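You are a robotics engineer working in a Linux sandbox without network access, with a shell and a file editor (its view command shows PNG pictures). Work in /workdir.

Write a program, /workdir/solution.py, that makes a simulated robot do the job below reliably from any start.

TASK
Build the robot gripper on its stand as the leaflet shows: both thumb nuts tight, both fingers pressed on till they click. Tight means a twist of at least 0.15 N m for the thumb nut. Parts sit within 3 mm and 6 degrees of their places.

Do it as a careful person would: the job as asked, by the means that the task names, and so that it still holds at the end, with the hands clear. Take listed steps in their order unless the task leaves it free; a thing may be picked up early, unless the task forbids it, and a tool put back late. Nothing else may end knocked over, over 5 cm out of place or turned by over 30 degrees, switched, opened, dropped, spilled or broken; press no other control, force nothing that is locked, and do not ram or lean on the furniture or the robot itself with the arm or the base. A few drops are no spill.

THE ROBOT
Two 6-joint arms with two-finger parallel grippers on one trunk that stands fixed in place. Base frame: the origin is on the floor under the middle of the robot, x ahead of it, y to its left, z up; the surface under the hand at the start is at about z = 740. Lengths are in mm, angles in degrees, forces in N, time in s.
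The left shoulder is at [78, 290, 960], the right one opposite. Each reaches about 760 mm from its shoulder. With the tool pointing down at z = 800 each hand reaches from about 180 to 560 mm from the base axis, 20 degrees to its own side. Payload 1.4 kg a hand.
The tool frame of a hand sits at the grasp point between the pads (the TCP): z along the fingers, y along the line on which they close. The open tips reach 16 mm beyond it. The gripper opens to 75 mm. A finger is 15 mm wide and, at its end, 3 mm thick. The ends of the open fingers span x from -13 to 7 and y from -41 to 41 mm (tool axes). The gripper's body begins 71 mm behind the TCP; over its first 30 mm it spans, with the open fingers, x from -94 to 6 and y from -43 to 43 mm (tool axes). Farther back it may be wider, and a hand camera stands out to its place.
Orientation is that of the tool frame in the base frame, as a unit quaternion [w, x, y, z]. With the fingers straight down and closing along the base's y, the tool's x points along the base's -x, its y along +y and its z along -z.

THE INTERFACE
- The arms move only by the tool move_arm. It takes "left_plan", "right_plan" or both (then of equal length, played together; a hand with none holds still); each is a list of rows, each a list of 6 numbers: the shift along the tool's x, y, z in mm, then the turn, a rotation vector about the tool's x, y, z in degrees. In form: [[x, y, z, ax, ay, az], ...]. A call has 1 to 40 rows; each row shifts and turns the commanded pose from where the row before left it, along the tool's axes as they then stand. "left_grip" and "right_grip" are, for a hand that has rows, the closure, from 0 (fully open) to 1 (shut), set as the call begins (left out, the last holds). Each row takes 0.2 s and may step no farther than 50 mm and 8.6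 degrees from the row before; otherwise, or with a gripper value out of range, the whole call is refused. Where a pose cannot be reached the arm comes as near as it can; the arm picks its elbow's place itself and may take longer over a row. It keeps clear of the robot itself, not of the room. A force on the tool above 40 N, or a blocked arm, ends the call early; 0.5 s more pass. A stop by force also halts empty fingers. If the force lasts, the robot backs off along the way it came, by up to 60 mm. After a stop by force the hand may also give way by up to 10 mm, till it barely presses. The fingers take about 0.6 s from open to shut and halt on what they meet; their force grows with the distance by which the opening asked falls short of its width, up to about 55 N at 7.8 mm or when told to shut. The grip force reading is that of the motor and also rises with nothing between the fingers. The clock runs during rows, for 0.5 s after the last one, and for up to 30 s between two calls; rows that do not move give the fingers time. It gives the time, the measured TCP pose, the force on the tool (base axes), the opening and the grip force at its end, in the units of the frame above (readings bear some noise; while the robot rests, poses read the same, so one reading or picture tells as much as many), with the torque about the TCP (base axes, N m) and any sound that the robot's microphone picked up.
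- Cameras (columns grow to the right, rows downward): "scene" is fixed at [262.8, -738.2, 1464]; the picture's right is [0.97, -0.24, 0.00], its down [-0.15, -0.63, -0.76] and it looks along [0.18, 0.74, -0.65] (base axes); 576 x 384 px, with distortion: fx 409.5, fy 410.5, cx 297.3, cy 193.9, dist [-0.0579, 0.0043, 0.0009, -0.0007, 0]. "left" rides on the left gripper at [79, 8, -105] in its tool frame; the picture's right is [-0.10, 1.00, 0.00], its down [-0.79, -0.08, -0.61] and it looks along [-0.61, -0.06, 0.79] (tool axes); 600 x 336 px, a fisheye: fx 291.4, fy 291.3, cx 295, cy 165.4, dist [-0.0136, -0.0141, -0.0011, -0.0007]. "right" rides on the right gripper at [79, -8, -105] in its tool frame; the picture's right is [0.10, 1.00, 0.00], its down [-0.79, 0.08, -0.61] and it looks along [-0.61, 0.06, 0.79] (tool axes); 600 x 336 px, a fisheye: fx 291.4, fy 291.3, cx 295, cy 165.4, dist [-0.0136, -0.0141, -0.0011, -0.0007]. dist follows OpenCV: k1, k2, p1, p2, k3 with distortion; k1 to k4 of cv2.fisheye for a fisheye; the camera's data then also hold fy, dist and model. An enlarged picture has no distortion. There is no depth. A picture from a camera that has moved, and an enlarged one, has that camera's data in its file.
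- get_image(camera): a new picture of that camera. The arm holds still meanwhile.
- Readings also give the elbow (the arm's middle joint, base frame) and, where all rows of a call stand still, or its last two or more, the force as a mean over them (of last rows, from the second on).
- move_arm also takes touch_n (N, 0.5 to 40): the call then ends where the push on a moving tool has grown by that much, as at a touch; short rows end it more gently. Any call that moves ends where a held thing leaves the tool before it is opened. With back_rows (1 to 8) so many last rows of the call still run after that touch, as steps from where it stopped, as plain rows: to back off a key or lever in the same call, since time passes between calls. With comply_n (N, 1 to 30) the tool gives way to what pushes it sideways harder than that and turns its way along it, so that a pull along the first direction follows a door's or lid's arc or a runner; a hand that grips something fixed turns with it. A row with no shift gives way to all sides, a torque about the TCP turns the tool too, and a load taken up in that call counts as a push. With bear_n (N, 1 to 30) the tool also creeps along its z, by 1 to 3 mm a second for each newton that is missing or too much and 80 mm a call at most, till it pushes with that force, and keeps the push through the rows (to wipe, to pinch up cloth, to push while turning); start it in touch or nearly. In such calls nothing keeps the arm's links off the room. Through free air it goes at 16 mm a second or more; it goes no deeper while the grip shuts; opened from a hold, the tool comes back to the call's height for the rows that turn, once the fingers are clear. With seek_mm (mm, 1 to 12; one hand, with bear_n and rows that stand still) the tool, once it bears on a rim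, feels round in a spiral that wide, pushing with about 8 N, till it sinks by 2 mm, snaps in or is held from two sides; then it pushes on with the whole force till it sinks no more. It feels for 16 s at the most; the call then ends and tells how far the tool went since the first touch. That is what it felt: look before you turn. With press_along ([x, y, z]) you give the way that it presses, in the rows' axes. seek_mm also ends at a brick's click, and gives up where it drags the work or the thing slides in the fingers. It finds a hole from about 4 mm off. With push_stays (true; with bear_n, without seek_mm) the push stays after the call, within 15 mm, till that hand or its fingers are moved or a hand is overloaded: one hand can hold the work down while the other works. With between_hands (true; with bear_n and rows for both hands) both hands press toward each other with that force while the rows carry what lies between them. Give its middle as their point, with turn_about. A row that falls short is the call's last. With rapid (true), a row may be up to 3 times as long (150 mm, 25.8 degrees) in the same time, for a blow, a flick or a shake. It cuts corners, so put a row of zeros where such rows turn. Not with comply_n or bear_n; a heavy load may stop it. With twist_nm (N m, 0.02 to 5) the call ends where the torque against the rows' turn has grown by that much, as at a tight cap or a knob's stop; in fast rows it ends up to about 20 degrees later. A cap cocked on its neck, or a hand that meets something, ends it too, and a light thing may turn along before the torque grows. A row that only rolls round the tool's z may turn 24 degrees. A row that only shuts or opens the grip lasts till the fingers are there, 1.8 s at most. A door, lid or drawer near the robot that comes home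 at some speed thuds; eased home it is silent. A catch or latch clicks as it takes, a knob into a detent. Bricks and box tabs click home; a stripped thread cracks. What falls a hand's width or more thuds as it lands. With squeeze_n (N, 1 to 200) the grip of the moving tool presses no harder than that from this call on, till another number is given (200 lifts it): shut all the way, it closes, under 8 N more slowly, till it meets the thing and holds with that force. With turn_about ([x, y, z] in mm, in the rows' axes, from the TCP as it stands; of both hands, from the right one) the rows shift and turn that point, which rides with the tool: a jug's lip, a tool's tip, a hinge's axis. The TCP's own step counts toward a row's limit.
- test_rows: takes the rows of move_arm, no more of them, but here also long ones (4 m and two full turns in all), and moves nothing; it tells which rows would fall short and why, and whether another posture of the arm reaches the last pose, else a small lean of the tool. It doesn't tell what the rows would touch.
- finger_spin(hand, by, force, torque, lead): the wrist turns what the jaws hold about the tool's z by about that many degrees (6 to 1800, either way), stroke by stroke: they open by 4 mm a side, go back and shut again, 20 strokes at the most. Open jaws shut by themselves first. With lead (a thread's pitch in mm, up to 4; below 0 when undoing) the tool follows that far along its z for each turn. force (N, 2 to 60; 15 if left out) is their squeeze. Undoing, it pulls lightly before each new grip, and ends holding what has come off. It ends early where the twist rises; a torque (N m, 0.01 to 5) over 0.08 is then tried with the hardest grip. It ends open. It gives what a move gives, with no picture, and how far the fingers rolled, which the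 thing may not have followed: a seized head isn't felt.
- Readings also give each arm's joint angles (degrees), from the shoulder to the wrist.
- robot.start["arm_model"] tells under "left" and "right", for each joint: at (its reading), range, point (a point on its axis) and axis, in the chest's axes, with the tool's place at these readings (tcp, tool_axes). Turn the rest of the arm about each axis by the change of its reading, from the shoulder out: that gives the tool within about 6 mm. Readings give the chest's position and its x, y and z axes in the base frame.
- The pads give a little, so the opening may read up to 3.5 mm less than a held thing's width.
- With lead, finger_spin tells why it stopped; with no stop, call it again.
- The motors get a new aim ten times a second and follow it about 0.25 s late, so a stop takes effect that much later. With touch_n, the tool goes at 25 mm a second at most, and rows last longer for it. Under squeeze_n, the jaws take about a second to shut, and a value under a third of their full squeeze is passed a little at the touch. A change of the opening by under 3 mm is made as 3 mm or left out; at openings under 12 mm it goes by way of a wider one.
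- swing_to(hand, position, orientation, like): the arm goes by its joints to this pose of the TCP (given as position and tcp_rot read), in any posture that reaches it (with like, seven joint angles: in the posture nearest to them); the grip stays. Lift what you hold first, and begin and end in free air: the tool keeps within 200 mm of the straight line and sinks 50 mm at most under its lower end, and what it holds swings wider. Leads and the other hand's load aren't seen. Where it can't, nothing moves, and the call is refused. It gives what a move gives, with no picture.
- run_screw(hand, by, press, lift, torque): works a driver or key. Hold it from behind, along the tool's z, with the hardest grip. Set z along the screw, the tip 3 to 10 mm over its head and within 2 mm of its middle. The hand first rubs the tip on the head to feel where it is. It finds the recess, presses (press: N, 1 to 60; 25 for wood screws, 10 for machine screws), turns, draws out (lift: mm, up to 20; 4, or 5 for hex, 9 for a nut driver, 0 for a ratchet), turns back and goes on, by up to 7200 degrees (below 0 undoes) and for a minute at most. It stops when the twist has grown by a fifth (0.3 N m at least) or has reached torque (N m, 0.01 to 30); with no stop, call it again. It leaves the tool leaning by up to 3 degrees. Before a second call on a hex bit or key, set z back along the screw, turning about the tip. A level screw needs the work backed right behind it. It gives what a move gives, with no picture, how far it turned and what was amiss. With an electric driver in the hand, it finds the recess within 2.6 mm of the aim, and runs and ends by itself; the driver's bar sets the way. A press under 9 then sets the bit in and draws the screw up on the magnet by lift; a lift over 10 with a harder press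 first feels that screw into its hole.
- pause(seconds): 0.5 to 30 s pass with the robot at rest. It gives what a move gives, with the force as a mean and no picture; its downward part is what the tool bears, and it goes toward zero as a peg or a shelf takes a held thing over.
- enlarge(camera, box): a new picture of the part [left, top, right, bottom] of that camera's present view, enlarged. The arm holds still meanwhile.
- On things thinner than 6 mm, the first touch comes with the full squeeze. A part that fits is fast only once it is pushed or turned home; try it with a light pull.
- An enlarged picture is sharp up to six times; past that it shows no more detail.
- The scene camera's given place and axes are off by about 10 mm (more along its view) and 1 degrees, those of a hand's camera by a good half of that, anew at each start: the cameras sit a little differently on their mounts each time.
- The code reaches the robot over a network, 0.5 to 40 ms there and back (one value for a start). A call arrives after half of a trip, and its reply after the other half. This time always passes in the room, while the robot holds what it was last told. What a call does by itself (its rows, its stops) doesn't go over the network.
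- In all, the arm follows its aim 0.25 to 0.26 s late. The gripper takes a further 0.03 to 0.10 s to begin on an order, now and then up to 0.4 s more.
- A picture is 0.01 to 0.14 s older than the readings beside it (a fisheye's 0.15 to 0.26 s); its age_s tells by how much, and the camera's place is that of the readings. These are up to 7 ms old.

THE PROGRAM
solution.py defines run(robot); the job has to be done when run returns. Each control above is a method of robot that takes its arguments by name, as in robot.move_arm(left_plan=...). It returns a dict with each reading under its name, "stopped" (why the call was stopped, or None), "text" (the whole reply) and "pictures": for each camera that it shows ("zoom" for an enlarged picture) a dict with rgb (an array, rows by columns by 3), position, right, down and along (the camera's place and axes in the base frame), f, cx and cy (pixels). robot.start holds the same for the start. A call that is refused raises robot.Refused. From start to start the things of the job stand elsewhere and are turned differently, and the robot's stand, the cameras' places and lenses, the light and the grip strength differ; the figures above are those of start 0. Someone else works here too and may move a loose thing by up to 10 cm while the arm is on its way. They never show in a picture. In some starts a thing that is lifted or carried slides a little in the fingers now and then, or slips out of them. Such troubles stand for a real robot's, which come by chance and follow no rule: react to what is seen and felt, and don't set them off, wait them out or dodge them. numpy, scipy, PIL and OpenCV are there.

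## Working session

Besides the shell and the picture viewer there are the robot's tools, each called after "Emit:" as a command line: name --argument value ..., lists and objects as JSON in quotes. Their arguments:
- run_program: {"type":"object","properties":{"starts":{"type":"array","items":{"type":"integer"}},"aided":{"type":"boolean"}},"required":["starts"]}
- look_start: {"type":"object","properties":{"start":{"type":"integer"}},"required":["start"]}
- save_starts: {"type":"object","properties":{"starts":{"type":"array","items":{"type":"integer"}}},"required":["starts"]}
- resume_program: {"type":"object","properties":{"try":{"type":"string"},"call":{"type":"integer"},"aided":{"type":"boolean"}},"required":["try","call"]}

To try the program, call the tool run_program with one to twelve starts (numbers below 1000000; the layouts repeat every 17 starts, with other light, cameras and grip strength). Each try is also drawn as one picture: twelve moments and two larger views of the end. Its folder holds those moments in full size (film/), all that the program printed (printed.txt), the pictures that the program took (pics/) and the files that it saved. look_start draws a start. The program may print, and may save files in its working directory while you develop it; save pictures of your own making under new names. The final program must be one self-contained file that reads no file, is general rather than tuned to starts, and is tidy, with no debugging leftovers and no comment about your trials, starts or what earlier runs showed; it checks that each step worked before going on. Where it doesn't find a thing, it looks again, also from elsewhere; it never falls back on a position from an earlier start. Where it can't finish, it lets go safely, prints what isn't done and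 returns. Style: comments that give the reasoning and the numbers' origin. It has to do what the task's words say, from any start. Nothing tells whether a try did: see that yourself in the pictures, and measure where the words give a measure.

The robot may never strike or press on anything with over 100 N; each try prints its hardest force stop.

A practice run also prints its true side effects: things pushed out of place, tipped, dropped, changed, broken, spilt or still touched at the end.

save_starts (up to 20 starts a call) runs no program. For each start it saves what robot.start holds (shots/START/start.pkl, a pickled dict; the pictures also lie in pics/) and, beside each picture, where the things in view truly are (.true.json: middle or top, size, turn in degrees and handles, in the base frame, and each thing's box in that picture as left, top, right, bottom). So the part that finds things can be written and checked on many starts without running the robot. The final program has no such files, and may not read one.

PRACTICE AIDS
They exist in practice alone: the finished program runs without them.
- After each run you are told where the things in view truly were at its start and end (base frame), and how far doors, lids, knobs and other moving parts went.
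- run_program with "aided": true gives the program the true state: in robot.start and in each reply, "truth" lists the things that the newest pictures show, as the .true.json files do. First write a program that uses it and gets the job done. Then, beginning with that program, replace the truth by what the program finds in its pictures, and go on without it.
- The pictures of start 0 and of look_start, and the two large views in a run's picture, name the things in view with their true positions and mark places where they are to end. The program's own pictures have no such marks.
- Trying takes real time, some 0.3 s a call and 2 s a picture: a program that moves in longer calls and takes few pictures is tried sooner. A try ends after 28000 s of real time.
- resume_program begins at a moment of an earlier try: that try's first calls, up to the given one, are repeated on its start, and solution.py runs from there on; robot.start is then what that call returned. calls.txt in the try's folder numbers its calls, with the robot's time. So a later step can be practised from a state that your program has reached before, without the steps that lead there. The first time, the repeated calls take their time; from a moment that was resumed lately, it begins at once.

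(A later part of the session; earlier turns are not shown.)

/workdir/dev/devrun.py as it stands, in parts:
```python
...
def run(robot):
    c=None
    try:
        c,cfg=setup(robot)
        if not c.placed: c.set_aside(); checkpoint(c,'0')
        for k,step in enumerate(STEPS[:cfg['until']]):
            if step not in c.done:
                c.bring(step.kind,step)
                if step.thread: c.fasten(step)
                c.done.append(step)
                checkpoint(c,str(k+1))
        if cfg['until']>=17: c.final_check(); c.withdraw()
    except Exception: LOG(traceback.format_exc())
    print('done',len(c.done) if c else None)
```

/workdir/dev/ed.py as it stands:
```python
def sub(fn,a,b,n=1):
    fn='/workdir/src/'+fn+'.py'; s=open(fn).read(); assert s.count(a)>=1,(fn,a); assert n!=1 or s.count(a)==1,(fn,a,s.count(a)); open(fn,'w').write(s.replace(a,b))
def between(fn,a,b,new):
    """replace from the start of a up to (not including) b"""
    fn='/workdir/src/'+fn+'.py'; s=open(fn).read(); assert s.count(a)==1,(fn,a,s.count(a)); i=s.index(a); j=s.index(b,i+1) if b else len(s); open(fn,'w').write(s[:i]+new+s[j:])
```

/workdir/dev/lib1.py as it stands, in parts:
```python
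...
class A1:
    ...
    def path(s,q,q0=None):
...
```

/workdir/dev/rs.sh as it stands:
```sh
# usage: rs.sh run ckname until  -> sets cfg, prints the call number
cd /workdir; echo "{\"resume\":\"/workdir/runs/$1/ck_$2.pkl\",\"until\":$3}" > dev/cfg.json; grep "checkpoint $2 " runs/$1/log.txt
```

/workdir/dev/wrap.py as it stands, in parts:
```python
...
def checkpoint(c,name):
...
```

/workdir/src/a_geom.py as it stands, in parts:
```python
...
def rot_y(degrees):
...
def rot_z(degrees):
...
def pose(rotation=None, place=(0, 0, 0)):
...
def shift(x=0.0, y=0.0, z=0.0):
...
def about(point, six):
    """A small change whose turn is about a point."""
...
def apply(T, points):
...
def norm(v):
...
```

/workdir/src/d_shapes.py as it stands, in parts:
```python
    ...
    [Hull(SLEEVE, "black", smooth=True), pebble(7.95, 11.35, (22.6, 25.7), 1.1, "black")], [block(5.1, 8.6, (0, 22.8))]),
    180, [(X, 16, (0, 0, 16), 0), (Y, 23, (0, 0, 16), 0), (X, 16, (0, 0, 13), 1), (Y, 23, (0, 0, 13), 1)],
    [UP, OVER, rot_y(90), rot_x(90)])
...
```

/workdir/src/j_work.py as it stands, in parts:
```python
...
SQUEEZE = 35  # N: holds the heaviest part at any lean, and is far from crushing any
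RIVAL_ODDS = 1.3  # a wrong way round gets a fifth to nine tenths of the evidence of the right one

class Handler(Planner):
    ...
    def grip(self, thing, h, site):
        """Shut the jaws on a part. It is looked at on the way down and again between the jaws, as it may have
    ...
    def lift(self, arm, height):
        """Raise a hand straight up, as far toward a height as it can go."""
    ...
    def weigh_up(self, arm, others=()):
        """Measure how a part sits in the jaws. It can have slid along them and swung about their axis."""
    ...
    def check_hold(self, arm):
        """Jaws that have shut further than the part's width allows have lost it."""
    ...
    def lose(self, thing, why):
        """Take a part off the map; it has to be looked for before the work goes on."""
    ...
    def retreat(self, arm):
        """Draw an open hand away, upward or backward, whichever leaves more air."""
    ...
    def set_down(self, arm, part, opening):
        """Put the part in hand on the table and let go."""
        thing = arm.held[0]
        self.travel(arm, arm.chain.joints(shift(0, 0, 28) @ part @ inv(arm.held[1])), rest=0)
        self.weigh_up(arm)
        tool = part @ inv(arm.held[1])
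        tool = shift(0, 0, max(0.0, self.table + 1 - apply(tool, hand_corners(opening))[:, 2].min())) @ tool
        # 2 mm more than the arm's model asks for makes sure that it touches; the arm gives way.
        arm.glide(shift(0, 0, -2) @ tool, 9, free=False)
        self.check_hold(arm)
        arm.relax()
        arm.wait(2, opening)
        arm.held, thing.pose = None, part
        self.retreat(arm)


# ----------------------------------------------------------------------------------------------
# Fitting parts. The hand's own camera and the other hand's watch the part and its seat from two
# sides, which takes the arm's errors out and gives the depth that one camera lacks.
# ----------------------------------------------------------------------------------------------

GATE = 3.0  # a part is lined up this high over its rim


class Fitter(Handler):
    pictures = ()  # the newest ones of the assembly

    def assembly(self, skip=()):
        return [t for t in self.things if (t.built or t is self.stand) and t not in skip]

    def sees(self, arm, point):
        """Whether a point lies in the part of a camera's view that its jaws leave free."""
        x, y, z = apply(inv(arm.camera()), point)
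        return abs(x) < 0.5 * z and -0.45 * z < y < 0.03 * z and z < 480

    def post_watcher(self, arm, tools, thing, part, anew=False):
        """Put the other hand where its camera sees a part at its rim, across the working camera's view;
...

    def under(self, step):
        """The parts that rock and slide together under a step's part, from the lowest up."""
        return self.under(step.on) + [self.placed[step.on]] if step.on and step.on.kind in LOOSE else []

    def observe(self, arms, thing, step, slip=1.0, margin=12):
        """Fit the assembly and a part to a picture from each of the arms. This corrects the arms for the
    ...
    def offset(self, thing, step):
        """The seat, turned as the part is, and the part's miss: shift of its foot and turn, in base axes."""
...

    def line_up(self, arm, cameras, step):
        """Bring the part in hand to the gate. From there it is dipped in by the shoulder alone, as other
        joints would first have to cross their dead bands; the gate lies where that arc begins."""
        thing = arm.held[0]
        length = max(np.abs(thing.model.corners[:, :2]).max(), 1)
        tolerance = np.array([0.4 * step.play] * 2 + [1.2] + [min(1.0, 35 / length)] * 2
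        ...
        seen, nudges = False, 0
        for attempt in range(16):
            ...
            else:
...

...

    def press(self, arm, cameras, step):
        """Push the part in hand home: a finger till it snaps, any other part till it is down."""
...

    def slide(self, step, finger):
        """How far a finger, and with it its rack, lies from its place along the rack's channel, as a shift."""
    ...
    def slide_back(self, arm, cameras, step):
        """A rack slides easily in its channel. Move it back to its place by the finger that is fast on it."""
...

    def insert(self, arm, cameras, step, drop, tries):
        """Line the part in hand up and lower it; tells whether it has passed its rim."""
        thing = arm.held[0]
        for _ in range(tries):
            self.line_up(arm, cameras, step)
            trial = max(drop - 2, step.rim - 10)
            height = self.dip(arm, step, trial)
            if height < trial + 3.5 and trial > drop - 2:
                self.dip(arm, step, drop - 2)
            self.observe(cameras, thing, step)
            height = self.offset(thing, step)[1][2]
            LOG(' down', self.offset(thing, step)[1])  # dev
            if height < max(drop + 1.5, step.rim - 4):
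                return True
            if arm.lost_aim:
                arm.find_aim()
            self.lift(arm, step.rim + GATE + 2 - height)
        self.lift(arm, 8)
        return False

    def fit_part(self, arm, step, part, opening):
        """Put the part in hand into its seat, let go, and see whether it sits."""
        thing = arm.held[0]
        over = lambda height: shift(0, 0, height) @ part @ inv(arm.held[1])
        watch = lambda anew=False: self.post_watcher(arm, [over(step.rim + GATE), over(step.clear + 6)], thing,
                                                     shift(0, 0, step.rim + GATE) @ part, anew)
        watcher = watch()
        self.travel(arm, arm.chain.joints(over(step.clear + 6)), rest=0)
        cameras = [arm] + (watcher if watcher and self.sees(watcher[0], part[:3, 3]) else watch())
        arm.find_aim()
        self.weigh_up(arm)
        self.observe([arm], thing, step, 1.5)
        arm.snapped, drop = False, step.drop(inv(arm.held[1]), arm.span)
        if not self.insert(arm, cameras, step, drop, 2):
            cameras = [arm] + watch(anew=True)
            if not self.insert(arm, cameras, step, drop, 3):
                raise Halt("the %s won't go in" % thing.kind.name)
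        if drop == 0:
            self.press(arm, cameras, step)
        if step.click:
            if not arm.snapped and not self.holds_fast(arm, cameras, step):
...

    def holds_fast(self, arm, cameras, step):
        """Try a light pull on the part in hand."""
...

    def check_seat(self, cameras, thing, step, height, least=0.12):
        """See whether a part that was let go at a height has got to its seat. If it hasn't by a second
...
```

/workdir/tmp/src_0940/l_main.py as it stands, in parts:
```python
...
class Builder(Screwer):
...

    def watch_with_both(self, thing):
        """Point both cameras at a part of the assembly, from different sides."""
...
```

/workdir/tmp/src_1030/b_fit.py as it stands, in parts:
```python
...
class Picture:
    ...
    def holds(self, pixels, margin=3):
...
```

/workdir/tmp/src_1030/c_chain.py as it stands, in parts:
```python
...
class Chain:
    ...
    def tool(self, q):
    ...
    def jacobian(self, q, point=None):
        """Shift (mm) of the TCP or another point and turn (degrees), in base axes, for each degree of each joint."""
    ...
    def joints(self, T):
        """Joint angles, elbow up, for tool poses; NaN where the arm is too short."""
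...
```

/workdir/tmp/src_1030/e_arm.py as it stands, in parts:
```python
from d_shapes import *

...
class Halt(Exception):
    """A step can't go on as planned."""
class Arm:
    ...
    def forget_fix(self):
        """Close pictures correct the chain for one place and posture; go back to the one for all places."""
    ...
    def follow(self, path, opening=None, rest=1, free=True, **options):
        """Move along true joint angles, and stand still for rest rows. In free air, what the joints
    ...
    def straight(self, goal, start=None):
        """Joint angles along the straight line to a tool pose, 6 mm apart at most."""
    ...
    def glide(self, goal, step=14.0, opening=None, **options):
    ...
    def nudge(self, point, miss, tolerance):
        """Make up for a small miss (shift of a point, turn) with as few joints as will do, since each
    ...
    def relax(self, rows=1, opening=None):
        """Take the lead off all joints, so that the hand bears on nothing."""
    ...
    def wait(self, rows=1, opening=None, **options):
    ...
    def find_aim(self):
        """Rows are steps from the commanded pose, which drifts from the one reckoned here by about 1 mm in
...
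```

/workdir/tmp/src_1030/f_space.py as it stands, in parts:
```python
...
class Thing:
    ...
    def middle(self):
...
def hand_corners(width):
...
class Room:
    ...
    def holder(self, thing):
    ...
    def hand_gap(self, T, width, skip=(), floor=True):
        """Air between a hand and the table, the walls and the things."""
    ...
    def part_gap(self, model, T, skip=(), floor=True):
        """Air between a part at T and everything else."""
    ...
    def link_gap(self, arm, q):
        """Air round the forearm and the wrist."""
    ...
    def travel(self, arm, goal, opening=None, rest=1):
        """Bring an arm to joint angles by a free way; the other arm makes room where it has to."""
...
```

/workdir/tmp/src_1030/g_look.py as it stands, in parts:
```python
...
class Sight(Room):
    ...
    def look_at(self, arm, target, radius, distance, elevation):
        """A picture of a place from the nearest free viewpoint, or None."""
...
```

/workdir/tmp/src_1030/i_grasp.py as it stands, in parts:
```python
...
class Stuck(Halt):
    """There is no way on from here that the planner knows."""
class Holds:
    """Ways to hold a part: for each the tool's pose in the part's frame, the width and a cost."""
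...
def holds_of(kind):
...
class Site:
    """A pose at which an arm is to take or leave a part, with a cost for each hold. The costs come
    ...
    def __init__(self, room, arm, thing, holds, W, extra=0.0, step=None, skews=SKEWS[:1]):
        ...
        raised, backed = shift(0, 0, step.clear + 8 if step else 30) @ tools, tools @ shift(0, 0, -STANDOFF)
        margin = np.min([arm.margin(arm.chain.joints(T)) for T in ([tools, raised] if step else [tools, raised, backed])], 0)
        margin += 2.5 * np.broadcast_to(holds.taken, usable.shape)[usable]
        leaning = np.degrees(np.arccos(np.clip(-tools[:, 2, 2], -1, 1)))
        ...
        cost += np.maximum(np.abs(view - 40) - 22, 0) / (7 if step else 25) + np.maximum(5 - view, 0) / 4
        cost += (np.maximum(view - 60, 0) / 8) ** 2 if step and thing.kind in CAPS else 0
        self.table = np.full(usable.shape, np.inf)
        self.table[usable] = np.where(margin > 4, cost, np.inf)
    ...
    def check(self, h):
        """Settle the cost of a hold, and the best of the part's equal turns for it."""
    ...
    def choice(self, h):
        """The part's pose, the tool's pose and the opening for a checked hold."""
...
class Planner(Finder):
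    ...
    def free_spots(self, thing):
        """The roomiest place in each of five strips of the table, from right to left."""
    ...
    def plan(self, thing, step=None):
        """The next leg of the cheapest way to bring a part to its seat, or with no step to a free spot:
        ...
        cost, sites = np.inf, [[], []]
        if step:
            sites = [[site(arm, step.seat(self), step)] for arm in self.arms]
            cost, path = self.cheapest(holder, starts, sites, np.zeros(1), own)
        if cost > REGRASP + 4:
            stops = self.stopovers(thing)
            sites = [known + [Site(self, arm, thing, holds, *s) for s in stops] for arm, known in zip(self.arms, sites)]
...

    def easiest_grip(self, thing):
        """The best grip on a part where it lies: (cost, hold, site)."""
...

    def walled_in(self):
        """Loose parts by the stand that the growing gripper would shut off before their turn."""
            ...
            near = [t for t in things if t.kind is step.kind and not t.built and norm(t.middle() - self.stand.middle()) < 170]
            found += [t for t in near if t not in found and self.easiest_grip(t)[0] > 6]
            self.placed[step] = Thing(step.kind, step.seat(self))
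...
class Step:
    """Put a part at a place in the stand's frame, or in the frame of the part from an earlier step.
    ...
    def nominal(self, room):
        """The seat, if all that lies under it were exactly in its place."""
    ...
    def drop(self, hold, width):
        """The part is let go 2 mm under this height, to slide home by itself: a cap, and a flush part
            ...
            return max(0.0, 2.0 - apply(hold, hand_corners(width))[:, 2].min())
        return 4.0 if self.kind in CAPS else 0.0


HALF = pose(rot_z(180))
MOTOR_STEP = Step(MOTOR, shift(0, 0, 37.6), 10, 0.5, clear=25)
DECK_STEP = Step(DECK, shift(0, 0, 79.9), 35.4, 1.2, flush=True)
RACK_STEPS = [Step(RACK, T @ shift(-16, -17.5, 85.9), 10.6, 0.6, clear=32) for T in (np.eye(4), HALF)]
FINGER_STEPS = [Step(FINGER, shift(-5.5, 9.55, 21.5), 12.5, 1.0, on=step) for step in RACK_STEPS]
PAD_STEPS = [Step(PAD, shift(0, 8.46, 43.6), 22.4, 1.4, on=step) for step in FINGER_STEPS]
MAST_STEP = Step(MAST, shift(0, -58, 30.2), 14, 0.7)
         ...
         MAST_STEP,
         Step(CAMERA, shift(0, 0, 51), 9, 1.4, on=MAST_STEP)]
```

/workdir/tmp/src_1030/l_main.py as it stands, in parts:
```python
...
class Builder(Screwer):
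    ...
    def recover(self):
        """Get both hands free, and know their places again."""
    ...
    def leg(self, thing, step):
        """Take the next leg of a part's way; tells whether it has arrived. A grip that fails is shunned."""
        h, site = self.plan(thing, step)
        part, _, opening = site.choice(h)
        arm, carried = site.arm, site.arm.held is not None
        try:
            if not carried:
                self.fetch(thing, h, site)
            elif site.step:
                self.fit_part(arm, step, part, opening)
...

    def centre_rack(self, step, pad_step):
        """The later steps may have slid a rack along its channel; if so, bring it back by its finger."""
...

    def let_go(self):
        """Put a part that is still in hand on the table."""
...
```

```bash
cd /workdir/dev; python - <<'EOF'
from ed import *
sub('j_work',"RIVAL_ODDS = 1.3  # a wrong way round gets a fifth to nine tenths of the evidence of the right one",
 "RIVAL_ODDS = 1.2  # the wrong way round gets a fifth of the right one's evidence, but for a pad up to all of it")
# stretched elbow
sub('i_grasp','''        margin = np.min([arm.margin(arm.chain.joints(T)) for T in ([tools, raised] if step else [tools, raised, backed])], 0)
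''','''        q = [arm.chain.joints(T) for T in ([tools, raised] if step else [tools, raised, backed])]
        margin = np.min([arm.margin(angles) for angles in q], 0)
''')
sub('i_grasp','''        cost += (np.maximum(view - 60, 0) / 8) ** 2 if step and thing.kind in CAPS else 0
''','''        if step:
            # A nearly stretched arm makes poor small moves.
            cost += (np.maximum(arm.chain.crank + 32 - q[0][:, 2], 0) / 7) ** 2
            cost += (np.maximum(view - 60, 0) / 8) ** 2 * (thing.kind in CAPS)
''')
sub('i_grasp',"PAD_STEPS = [Step(PAD, shift(0, 8.46, 43.6), 22.4, 1.4, on=step)","PAD_STEPS = [Step(PAD, shift(0, 8.46, 43.6), 22.4, 0.7, on=step)")
sub('i_grasp',"Step(CAMERA, shift(0, 0, 51), 9, 1.4, on=MAST_STEP)","Step(CAMERA, shift(0, 0, 51), 9, 1.0, on=MAST_STEP)")
sub('d_shapes',"180, [(X, 16, (0, 0, 16), 0), (Y, 23, (0, 0, 16), 0), (X, 16, (0, 0, 13), 1), (Y, 23, (0, 0, 13), 1)],","180, [(X, 16, (0, 0, 16), 0), (Y, 23, (0, 0, 16), 0.5), (X, 16, (0, 0, 13), 1), (Y, 23, (0, 0, 13), 1.5)],")
between('i_grasp','    def easiest_grip','    def walled_in','''    def easiest_grip(self, thing, W, holds):
        """The best of some holds on a part at W: (cost, hold, site)."""
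        best = np.inf, None, None
        for arm in self.arms:
            site = Site(self, arm, thing, holds, W)
            for h in np.argsort(site.costs + holds.costs):
                if site.costs[h] + holds.costs[h] >= best[0]:
                    break
                site.check(h)
                best = min(best, (site.costs[h] + holds.costs[h], h, site), key=lambda b: b[0])
        return best

''')
sub('i_grasp',"self.easiest_grip(t)[0] > 6","self.easiest_grip(t, t.pose, holds_of(t.kind))[0] > 6")
sub('j_work','''        arm.held, thing.pose = None, part
        self.retreat(arm)

''','''        arm.held, thing.pose = None, part
        self.retreat(arm)

    def put_away(self, arm):
        """Lower a part that fits no plan onto a free spot, as nearly at rest as the hand can get it.
        It settles as it will, so it has to be looked for afterwards."""
        (thing, G), opening, ways = arm.held, min(arm.span + 14, OPEN), []
        for spot, angle, slant in product(self.free_spots(thing), range(0, 360, 30), range(-60, 61, 10)):
            T = pose(rot_z(angle) @ rot_y(180 + slant))
            foot = apply(T @ G, thing.model.corners)[:, 2].min()
            fall = max(0.0, foot + 2.5 - apply(T, hand_corners(opening))[:, 2].min())
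            T = shift(*spot - [*apply(T @ G, thing.model.middle)[:2], foot - fall]) @ T
            askew = min(norm(rest[2, :3] - (T @ G)[2, :3]) for rest in thing.kind.rests)
            ways.append((6 * askew + fall / 4 + (slant / 45) ** 2 + norm(spot - arm.tool()[:3, 3]) / 300, T))
        for _, T in sorted(ways, key=lambda way: way[0]):
            q = arm.chain.joints(np.array([T, shift(0, 0, 30) @ T]))
            if (arm.margin(q).min() > 5 and self.link_gap(arm, q[0]) > 8 and self.hand_gap(T, opening, floor=False) > 5
                    and self.part_gap(thing.model, T @ G, floor=False) > 8):
                self.set_down(arm, T @ G, opening)
                self.lose(thing, "the %s had to be put down")
        raise Stuck("there is no place to put the %s down" % thing.kind.name)

''')
between('j_work','    def line_up(self','    def press(self','''    def line_up(self, arm, cameras, step, aside):
        """Bring the part in hand to the gate, shifted aside by a little. From there it is dipped in by the
        shoulder alone, as other joints would first have to cross their dead bands. The gate lies on the
        arc that passes through the middle of the lead-in, 1 mm under the rim."""
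        thing = arm.held[0]
        length = max(np.abs(thing.model.corners[:, :2]).max(), 1)
        tolerance = np.array([0.4 * step.play] * 2 + [1.2] + [min(1.0, 35 / length)] * 2
                             + [np.degrees(0.4 * step.play / length) if thing.kind.period else 2])
        seen, nudges, entry = False, 0, step.rim - 1
        for attempt in range(24):
            seat, miss = self.offset(thing, step)
            point = seat[:3, 3] + miss[:3]
            arc = arm.chain.jacobian(arm.joints(), point)[:3, 1]
            miss[:3] -= aside + entry * seat[:3, 2] + arc / arc[2] * np.clip(miss[2] - entry, *GATE)
            LOG('  gate', miss)  # dev
            if norm(miss[:3]) > 6 or norm(miss[3:]) > 5:
                arm.glide(about(point, -miss + [0, 0, 1.5, 0, 0, 0]) @ arm.tool(), 12, rest=1)
                arm.relax()
                seen = False
            elif not seen:
                self.observe(cameras, thing, step)
                seen = True
            elif (np.abs(miss) < (1.2 + 0.06 * attempt) * tolerance).all() or not arm.nudge(point, -miss, tolerance):
                if nudges < 1:
                    break
                seen, nudges = False, -2
            else:
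                nudges += 1
            self.check_hold(arm)

    def dip(self, arm, step):
        """Lower the part in hand from the gate to just past its rim. Tells whether it went that far."""
        thing, q = arm.held[0], arm.joints()
        seat, miss = self.offset(thing, step)
        fall, height = arm.chain.jacobian(q, seat[:3, 3] + miss[:3])[2, 1], max(step.rim - 5.5, -2)
        arm.follow(q + np.outer([0.4, 0.7, 1], [0, (height - miss[2]) / fall, 0, 0, 0, 0]), free=False)
        self.check_hold(arm)
        LOG('  dip to', height, self.offset(thing, step)[1], arm.force)  # dev
        return self.offset(thing, step)[1][2] < height + 3

    def sink(self, arm, step, height):
        """Lower the part in hand straight toward a height over its seat. Gives the height that it reached."""
        thing = arm.held[0]
        arm.follow(arm.straight(self.offset(thing, step)[0] @ shift(0, 0, height) @ inv(arm.held[1])), free=False)
        self.check_hold(arm)
        LOG('  sink to', height, self.offset(thing, step)[1], arm.force)  # dev
        return self.offset(thing, step)[1][2]

''')
between('j_work','    def insert(self','    def holds_fast','''    def insert(self, arm, cameras, step, drop, tries):
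        """Line the part in hand up and lower it, till it has passed its rim. Gives the least height reached.
        It goes down in stages, as the arm presses the harder the farther its aim lies beyond a stop."""
        thing, aside, lowest = arm.held[0], np.zeros(3), np.inf
        for _ in range(tries):
            self.line_up(arm, cameras, step, aside)
            stages = sorted({max(drop - 2, step.rim - 11), drop - 2}, reverse=True)
            for stage in stages if self.dip(arm, step) or thing.kind not in CAPS else ():
                if self.sink(arm, step, stage) > stage + 3.5:
                    break
            self.observe(cameras, thing, step)
            seat, miss = self.offset(thing, step)
            LOG(' down', miss)  # dev
            lowest = min(lowest, miss[2])
            if lowest < step.past(drop):
                return lowest
            # Where it has stuck tells on which side it caught.
            aside = np.clip(aside - 0.4 * (miss[:3] - miss[2] * seat[:3, 2]) * [1, 1, 0], -0.6, 0.6)
            if arm.lost_aim:
                arm.find_aim()
            self.lift(arm, step.rim + 5 - miss[2])
        self.lift(arm, 8)
        return lowest

    def fit_part(self, arm, step, part, opening):
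        """Put the part in hand into its seat, let go, and see whether it sits."""
        thing = arm.held[0]
        over = lambda height: shift(0, 0, height) @ part @ inv(arm.held[1])
        watch = lambda anew=False: self.post_watcher(arm, [over(step.rim + 3), over(step.clear + 6)], thing,
                                                     shift(0, 0, step.rim + 3) @ part, anew)
        watcher = watch()
        self.travel(arm, arm.chain.joints(over(step.clear + 6)), rest=0)
        cameras = [arm] + (watcher if watcher and self.sees(watcher[0], part[:3, 3]) else watch())
        arm.find_aim()
        self.weigh_up(arm)
        self.observe([arm], thing, step, 1.5)
        arm.snapped, drop = False, step.drop(inv(arm.held[1]), arm.span)
        lowest = self.insert(arm, cameras, step, drop, 3)
        if lowest >= step.past(drop):
            cameras = [arm] + watch(anew=True)
            lowest = min(lowest, self.insert(arm, cameras, step, drop, 4))
        if lowest >= step.past(drop):
            if thing.kind is PAD and PAD in self.fallen and lowest > step.rim - 1.3:
                # Its ends look much alike, and this one doesn't even go over the finger's bevel.
                arm.held = thing, arm.held[1] @ about(PAD.model.middle, np.r_[0, 0, 0, 180 * X])
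            raise Halt("the %s won't go in" % thing.kind.name)
        if drop == 0:
            self.press(arm, cameras, step)
        if step.click:
            if not arm.snapped and not self.holds_fast(arm, cameras, step):
                raise Halt("the finger hasn't clicked")
            self.slide_back(arm, cameras, step)
        arm.relax()
        arm.wait(2, opening)
        seat, miss = self.offset(thing, step)
        arm.held, thing.pose = None, shift(*miss[:2], 0) @ seat
        self.retreat(arm)
        self.check_seat(cameras, thing, step, miss[2])

''')
sub('j_work',"GATE = 3.0  # a part is lined up this high over its rim","GATE = 3.3, 6.5  # a part is lined up between these heights over its lead-in")
sub('i_grasp','''        return 4.0 if self.kind in CAPS else 0.0
''','''        return 4.0 if self.kind in CAPS else 0.0

    def past(self, drop):
        """Under this height a part is surely in its guide."""
        return max(drop + 1.5, self.rim - (3 if self.kind in CAPS else 4))
''')
sub('l_main','''        h, site = self.plan(thing, step)
        part, _''','''        try:
            h, site = self.plan(thing, step)
        except Stuck:
            if self.holder(thing):
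                self.put_away(self.holder(thing))
            raise
        part, _''')
between('l_main','    def centre_rack','    def let_go','''    def right_finger(self, step, pad_step):
        """The later steps may have slid a finger with its rack along the channel, and with its pad on it may
        have tipped inward, as far as the rack's play lets it. Bring it back to its place."""
        finger, pad = self.placed[step], self.placed[pad_step]
        for attempt in range(5):
            try:
                self.recover()
                self.observe(self.watch_with_both(pad, 40), pad, pad_step, 0.7, 25)
                place = shift(*self.slide(step, finger)) @ pad_step.nominal(self)
                tipped = (pad_step.seat(self) - place)[:3, 3] @ place[:3, 1]
                LOG('FINAL', self.slide(step, finger), tipped, self.offset(pad, pad_step)[1], self.offset(finger, step)[1])  # dev
                if attempt < 4 and norm(self.slide(step, finger)) > 1.6:
                    self.take_hold(finger, finger.pose, holds_of(FINGER), step)
                elif attempt < 3 and abs(tipped) > 2:
                    # Jaws that close on the pad 1 mm beyond its place tip the finger back onto the rack's flat.
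                    across = Holds([hold for hold in holds_of(PAD).found if abs(hold[0][1, 1]) > 0.9])
                    self.take_hold(pad, place @ shift(0, -np.sign(tipped), 0), across)
                else:
                    break
            except (Halt, self.robot.Refused) as halt:
                LOG('HALT', halt)  # dev
                self.things += [t for t in (finger, pad) if t not in self.things]
        if norm(self.slide(step, finger)) > 3:
            self.done.remove(step.on)

    def take_hold(self, thing, W, holds, step=None):
        """Grip a part of the assembly as if it were at W, slide it to the place of a step, if any, and let go."""
        _, h, site = self.easiest_grip(thing, W, holds)
        if not site:
            raise Stuck("no hand gets at the %s" % thing.kind.name)
        arm, (_, tool, opening) = site.arm, site.choice(h)
        watcher = self.post_watcher(arm, [tool, tool @ shift(0, 0, -STANDOFF)], thing, thing.pose) if step else []
        arm.forget_fix()
        self.grip(thing, h, site)
        try:
            if step:
                self.observe([arm] + watcher, thing, step)
                self.slide_back(arm, [arm] + watcher, step)
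        finally:
            arm.held = None
            arm.relax(3, opening)
        for pad_step in PAD_STEPS:
            self.placed[pad_step].pose = pad_step.seat(self)
        self.retreat(arm)

    def final_check(self):
        for step, pad_step in zip(FINGER_STEPS, PAD_STEPS):
            self.right_finger(step, pad_step)

''')
between('j_work','    def watch_with_both','    def under','''    def watch_with_both(self, thing, below=0):
        """Point both cameras at a part of the assembly, or at a spot below it, from different sides."""
        target = thing.middle() - below * Z
        first, second = sorted(self.arms, key=lambda arm: norm(target - arm.chain.foot))
        first.forget_fix()
        if not self.look_at(first, target, 60, (230, 330), (25, 55)):
            raise Halt("no view of the %s" % thing.kind.name)
        return [first] + self.post_watcher(first, [first.tool()], thing, shift(0, 0, -below) @ thing.pose)

''')
sub('l_main',"self.watch_with_both(pad, 40)","self.watch_with_both(pad, 15)")
sub('../dev/devrun','''    except Exception: LOG(traceback.format_exc())''','''    except Exception:
        LOG(traceback.format_exc())
        if c: checkpoint(c,'fail')''')
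EOF
grep -n "GATE" ../src/*.py; python -c "
import sys; sys.path[:0]=['/workdir/src']
from l_main import *
print({k.name:len(holds_of(k).found) for k in KINDS})"; cd ..; sh dev/rs.sh 042_start110 17 17; tail -12 runs/042_start110/log.txt | cut -c1-200; tail -3 runs/042_start110/calls.txt | cut -c1-150; ls runs/042_start110
```

```text
../src/j_work.py:210:GATE = 3.3, 6.5  # a part is lined up between these heights over its lead-in
../src/j_work.py:379:            miss[:3] -= aside + entry * seat[:3, 2] + arc / arc[2] * np.clip(miss[2] - entry, *GATE)
{'motor': 150, 'capacitor': 216, 'driver board': 242, 'shell': 202, 'deck': 140, 'pinion': 83, 'rack': 182, 'cover': 130, 'thumb nut': 102, 'finger': 633, 'finger pad': 370, 'mast': 272, 'camera': 320}
 906 1229.8 checkpoint 17 cpu 157.29
 901 1225.7   observe [came:546/0.60 stand:112/0.36 deck:69/0.92 shel:64/0.98 cove:161/0.75 came:199/0.69 mast:67/0.93 stand:214/0.70 deck:126/0.87 shel:86/0.66 thum:88/0.57 cove:127/0.77] [-0.1  0.  
 901 1225.7  down [-0.39 -1.22  1.63  0.09 -0.01 -0.03]
 906 1229.8   observe [came:627/0.70 stand:298/0.66 deck:182/0.74 shel:173/0.53 cove:242/0.72 came:208/0.76 mast:63/0.93 stand:214/0.73 deck:129/0.89 shel:85/0.74 thum:89/0.51 cove:139/0.82] [ 0.3  1.
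 906 1229.8   guesses [0.60]
 906 1229.8 SEATED camera [-0.72  0.52 -0.36 -0.26 -0.14 -0.27] 0.60
 906 1229.8 checkpoint 17 cpu 157.29
 909 1237.2  watcher True 4437 200 405.29 0.47 0.03
 911 1237.2   observe [fing:164/0.52 fing:106/0.65 stand:77/0.86 deck:95/0.58 shel:39/0.83 thum:52/0.67 cove:187/0.73 fing:40/0.61 fing:135/0.85 deck:40/0.97 shel:60/0.93 thum:96/0.73 cove:211/0.49] [
 911 1237.2 FINAL [ 0.   -0.63  0.  ] [ 0.42  0.58 -0.01  0.57 -0.7  -1.11] [-0.35 -0.41  0.02 -0.    0.   -0.04]
 914 1242.7  watcher True 4305 200 411.72 0.68 -0.03
 916 1242.7   observe [fing:162/0.44 fing:144/0.56 stand:144/0.72 deck:133/0.44 shel:49/0.78 thum:45/0.38 thum:74/0.62 cove:216/0.72 fing:119/0.69 fing:79/0.82 deck:36/0.92 shel:30/0.78 cove:97/0.92] 
 916 1242.7 FINAL [ 0.  -0.3  0. ] [-0.03  0.36  0.03 -0.13  0.05  0.72] [ 0.5   1.38  0.05  0.11  0.01 -1.89]
917 1247.5 s move_arm
918 1250.7 s move_arm
919 1251.4 s move_arm
calls.txt
ck_0.pkl
ck_1.pkl
ck_10.pkl
ck_11.pkl
ck_12.pkl
ck_13.pkl
ck_14.pkl
ck_15.pkl
ck_16.pkl
ck_17.pkl
ck_2.pkl
ck_3.pkl
ck_4.pkl
ck_5.pkl
ck_6.pkl
ck_7.pkl
ck_8.pkl
ck_9.pkl
ck_found.pkl
data.pkl
film
film.png
k
log.txt
pics
printed.txt
solution.py
```

```bash
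cd /workdir; cat dev/cfg.json; wc -l src/*.py; ls runs | tail -5; cat src/l_main.py
```

```text
{"resume":"/workdir/runs/042_start110/ck_17.pkl","until":17}
   295 src/a_geom.py
   226 src/b_fit.py
   107 src/c_chain.py
   179 src/d_shapes.py
    18 src/devlog.py
   281 src/e_arm.py
   234 src/f_space.py
   182 src/g_look.py
   296 src/h_find.py
   318 src/i_grasp.py
   534 src/j_work.py
    91 src/k_screw.py
   219 src/l_main.py
  2980 total
041_start25
042_start103
042_start106
042_start107
042_start110
from k_screw import *


# ----------------------------------------------------------------------------------------------
# The whole job: the steps in their order, and what to do when one of them goes wrong.
# ----------------------------------------------------------------------------------------------

class Builder(Screwer):
    def __init__(self, robot):
        super().__init__(robot)
        self.done = []

    def search(self, kind, step=None):
        """Look for a part: in its seat if it went missing there, then round its last place, then everywhere."""
        places, near = self.tiles(35), self.last_seen
        self.last_seen = None
        if near is not None:
            if step and norm((near - step.seat(self)[:3, 3])[:2]) < 40 + kind.model.radius and self.fell_in(step):
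                return
            spot = np.r_[near[:2], self.table]
            ring = [spot + rot_z(a) @ [130, 0, 0] for a in (0, 180, 90, 270)]
            places = [spot] + [p for p in ring if self.walls[1].depth(p + [0, 0, 5]) > 0 and p[0] > 180] + sorted(places, key=lambda p: norm(p - spot))
        if not self.survey(places, None, [kind]) and not self.survey(self.tiles(-25), None, [kind]):
            raise Stuck("the %s is nowhere to be seen" % kind.name)

    def fell_in(self, step):
        """Whether a part that went missing over its seat is to be seen in it or on its rim."""
        thing = Thing(step.kind, step.seat(self))
        cameras = self.watch_with_both(thing)
        self.things.append(thing)
        try:
            self.check_seat(cameras, thing, step, step.rim, 0.3)
        except Halt:
            pass
        self.last_seen = None
        return thing in self.things

    def recover(self):
        """Get both hands free, and know their places again."""
        for arm in self.arms:
            if arm.lost_aim:
                arm.find_aim()
            if arm.held:
                self.check_hold(arm)
            elif arm.opening < 1:
                arm.relax(opening=arm.width + 14)
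            if self.gap(arm, arm.joints(), alone=True) < 10:
                self.lift(arm, 25) if arm.held else self.retreat(arm)
            arm.forget_fix()

    def leg(self, thing, step):
        """Take the next leg of a part's way; tells whether it has arrived. A grip that fails is shunned."""
        try:
            h, site = self.plan(thing, step)
        except Stuck:
            if self.holder(thing):
                self.put_away(self.holder(thing))
            raise
        part, _, opening = site.choice(h)
        arm, carried = site.arm, site.arm.held is not None
        try:
            if not carried:
                self.fetch(thing, h, site)
            elif site.step:
                self.fit_part(arm, step, part, opening)
            else:
                self.set_down(arm, part, opening)
        except Halt:
            self.shunned.append((arm, site.holds.tools[h], bool(site.step)))
            self.fresh_grip = False
            raise
        for hand in self.arms:
            hand.forget_fix()
        return carried and site.step is step

    def pick(self, kind, step):
        """The part in hand, or else the loose one of a kind that is nearest to the seat."""
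        held = [arm.held[0] for arm in self.arms if arm.held]
        return (held + sorted(self.loose(kind), key=lambda t: norm(t.middle() - step.seat(self)[:3, 3])))[0]

    def bring(self, kind, step=None, thing=None):
        """Bring a part of a kind to its seat, or a given one to a free spot, whatever happens on the way."""
        self.shunned, trouble = [], None
        for _ in range(24):
            try:
                if trouble:
                    trouble = self.recover()
                if self.last_seen is not None or sum(t.kind is kind and not t.built for t in self.things) == 0:
                    self.search(kind, step)
                if step in self.placed or (not step and thing not in self.things):
                    return
                thing = self.pick(kind, step) if step else thing
                if self.leg(thing, step):
                    return
            except Stuck:
                if not (step and thing and self.make_room(thing)):
                    raise
            except (Halt, self.robot.Refused) as halt:
                LOG('HALT', halt)  # dev
                trouble = halt
        raise Stuck(str(trouble or "the %s never got to its place" % kind.name))

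    def make_room(self, thing):
        """Move the nearest loose neighbour of a part that no grip can get at."""
        near = [t for t in self.standing([thing]) if t.kind and not t.built and t.kind not in (BOARD, MAST, COVER)
                and norm(t.middle() - thing.middle()) < 130 + t.model.radius]
        if near and thing in self.standing():
            neighbour = min(near, key=lambda t: norm(t.middle() - thing.middle()) - t.model.radius)
            self.bring(neighbour.kind, thing=neighbour)
            return True
        return False

    def fasten(self, step):
        for attempt in range(4):
            try:
                return self.tighten(step)
            except (Halt, self.robot.Refused) as halt:
                LOG('HALT', halt)  # dev
                if attempt == 3:
                    raise
                self.recover()

    def set_aside(self):
        """Take loose parts away from the stand while they can still be reached."""
        for thing in self.walled_in():
            try:
                self.bring(thing.kind, thing=thing)
            except Stuck:
                self.let_go()

    def build(self):
        for arm in self.arms:
            arm.find_aim()
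        self.find_all()
        self.set_aside()
        for step in STEPS:
            self.bring(step.kind, step)
            if step.thread:
                self.fasten(step)
            self.done.append(step)
        self.final_check()

    def right_finger(self, step, pad_step):
        """The later steps may have slid a finger with its rack along the channel, and with its pad on it may
        have tipped inward, as far as the rack's play lets it. Bring it back to its place."""
        finger, pad = self.placed[step], self.placed[pad_step]
        for attempt in range(5):
            try:
                self.recover()
                self.observe(self.watch_with_both(pad, 15), pad, pad_step, 0.7, 25)
                place = shift(*self.slide(step, finger)) @ pad_step.nominal(self)
                tipped = (pad_step.seat(self) - place)[:3, 3] @ place[:3, 1]
                LOG('FINAL', self.slide(step, finger), tipped, self.offset(pad, pad_step)[1], self.offset(finger, step)[1])  # dev
                if attempt < 4 and norm(self.slide(step, finger)) > 1.6:
                    self.take_hold(finger, finger.pose, holds_of(FINGER), step)
                elif attempt < 3 and abs(tipped) > 2:
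                    # Jaws that close on the pad 1 mm beyond its place tip the finger back onto the rack's flat.
                    across = Holds([hold for hold in holds_of(PAD).found if abs(hold[0][1, 1]) > 0.9])
                    self.take_hold(pad, place @ shift(0, -np.sign(tipped), 0), across)
                else:
                    break
            except (Halt, self.robot.Refused) as halt:
                LOG('HALT', halt)  # dev
                self.things += [t for t in (finger, pad) if t not in self.things]
        if norm(self.slide(step, finger)) > 3:
            self.done.remove(step.on)

    def take_hold(self, thing, W, holds, step=None):
        """Grip a part of the assembly as if it were at W, slide it to the place of a step, if any, and let go."""
        _, h, site = self.easiest_grip(thing, W, holds)
        if not site:
            raise Stuck("no hand gets at the %s" % thing.kind.name)
        arm, (_, tool, opening) = site.arm, site.choice(h)
        watcher = self.post_watcher(arm, [tool, tool @ shift(0, 0, -STANDOFF)], thing, thing.pose) if step else []
        arm.forget_fix()
        self.grip(thing, h, site)
        try:
            if step:
                self.observe([arm] + watcher, thing, step)
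                self.slide_back(arm, [arm] + watcher, step)
        finally:
            arm.held = None
            arm.relax(3, opening)
        for pad_step in PAD_STEPS:
            self.placed[pad_step].pose = pad_step.seat(self)
        self.retreat(arm)

    def final_check(self):
        for step, pad_step in zip(FINGER_STEPS, PAD_STEPS):
            self.right_finger(step, pad_step)

    def let_go(self):
        """Put a part that is still in hand on the table."""
        for arm in self.arms:
            for _ in range(3):
                try:
                    self.recover()
                    if arm.held:
                        self.leg(arm.held[0], None)
                except (Halt, self.robot.Refused):
                    continue

    def withdraw(self):
        """Leave everything standing, with both hands empty and far from it."""
        self.let_go()
        for arm in self.arms + self.arms[:1]:
            self.park(arm)


def run(robot):
    builder = Builder(robot)
    try:
        builder.build()
    except (Halt, robot.Refused) as halt:
        print("Stopped:", halt)
    finally:
        builder.withdraw()
        left = [step.kind.name for step in STEPS if step not in builder.done]
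        print("Not done: " + ", ".join(left) if left else "The gripper is built.")
```

Emit:
resume_program --try "042_start110" --call 906

```text
start 110: the program ran to its end; ended at 1279 s after 43 calls; force stops 0; side effects: none; picture: runs/043_start110/film.png
truly, at the start (base frame, mm): gear motor middle [534.0, -172.0, 769.0], turned -170.0 degrees; driver board middle [439.0, 147.0, 764.0], turned -88.0 degrees; capacitor middle [504.0, -28.0, 755.0], turned -115.0 degrees; gripper shell middle [441.0, 347.0, 763.0], turned -47.0 degrees; guide deck middle [308.0, 395.0, 748.0], turned -96.0 degrees; brass pinion middle [536.0, 126.0, 750.0], turned 58.0 degrees; slotted cover middle [602.0, -343.0, 761.0], turned -121.0 degrees; toothed rack middle [203.0, 375.0, 757.0], turned 107.0 degrees; finger pad middle [210.0, -438.0, 753.0], turned -43.0 degrees; toothed rack middle [386.0, 102.0, 757.0], turned -90.0 degrees; finger pad middle [427.0, -443.0, 753.0], turned 40.0 degrees; camera mast middle [441.0, 97.0, 776.0], turned -88.0 degrees; wrist camera middle [276.0, -363.0, 752.0], turned 160.0 degrees; thumb nut middle [266.0, -202.0, 749.0], turned -112.0 degrees; gripper finger middle [241.0, 4.0, 748.0], turned 53.0 degrees; thumb nut middle [444.0, -137.0, 749.0], turned -41.0 degrees
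truly, at the end (base frame, mm): driver board middle [415.0, -13.0, 797.0], turned -90.0 degrees; capacitor middle [415.0, -77.0, 794.0], turned -132.0 degrees; gripper shell middle [414.0, -46.0, 799.0], turned -90.0 degrees; guide deck middle [414.0, -45.0, 830.0], turned 90.0 degrees; brass pinion middle [414.0, -45.0, 838.0], turned -170.0 degrees; slotted cover middle [415.0, -45.0, 841.0], turned -90.0 degrees; toothed rack middle [431.0, -62.0, 845.0], turned 90.0 degrees; finger pad middle [410.0, -67.0, 905.0], turned -89.0 degrees; toothed rack middle [398.0, -29.0, 845.0], turned -91.0 degrees; finger pad middle [420.0, -24.0, 905.0], turned 89.0 degrees; camera mast middle [357.0, -45.0, 802.0], turned -89.0 degrees; wrist camera middle [357.0, -45.0, 835.0], turned -89.0 degrees; thumb nut middle [415.0, -106.0, 853.0], turned 111.0 degrees; gripper finger middle [420.0, -67.0, 882.0], turned 89.0 degrees; thumb nut middle [415.0, 16.0, 853.0], turned 169.0 degrees; gripper finger middle [410.0, -24.0, 882.0], turned -90.0 degrees
done 17
```

```bash
cd /workdir; cat runs/043_start110/printed.txt | cut -c1-220 | tail -60; cat dev/lg.sh; ls runs/043_start110
```

```text
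done 17
# lg.sh run [from] [to] [grep -v pattern]
f=$(ls -d /workdir/runs/$1*/ | head -1)log.txt
awk -v a=${2:-0} -v b=${3:-99999} '($1+0>=a && $1+0<=b) || $1+0==0' $f | grep -v -E "${4:-ZZZZ}" | sed -E 's/ +/ /g; s/\[ /[/g; s/-?0\. ( |\])/0\1/g; s/\. /  /g; s/ +/ /g; s/ \]/]/g; s/^ //' | cut -c1-230
calls.txt
data.pkl
film
film.png
k
log.txt
pics
printed.txt
solution.py
```

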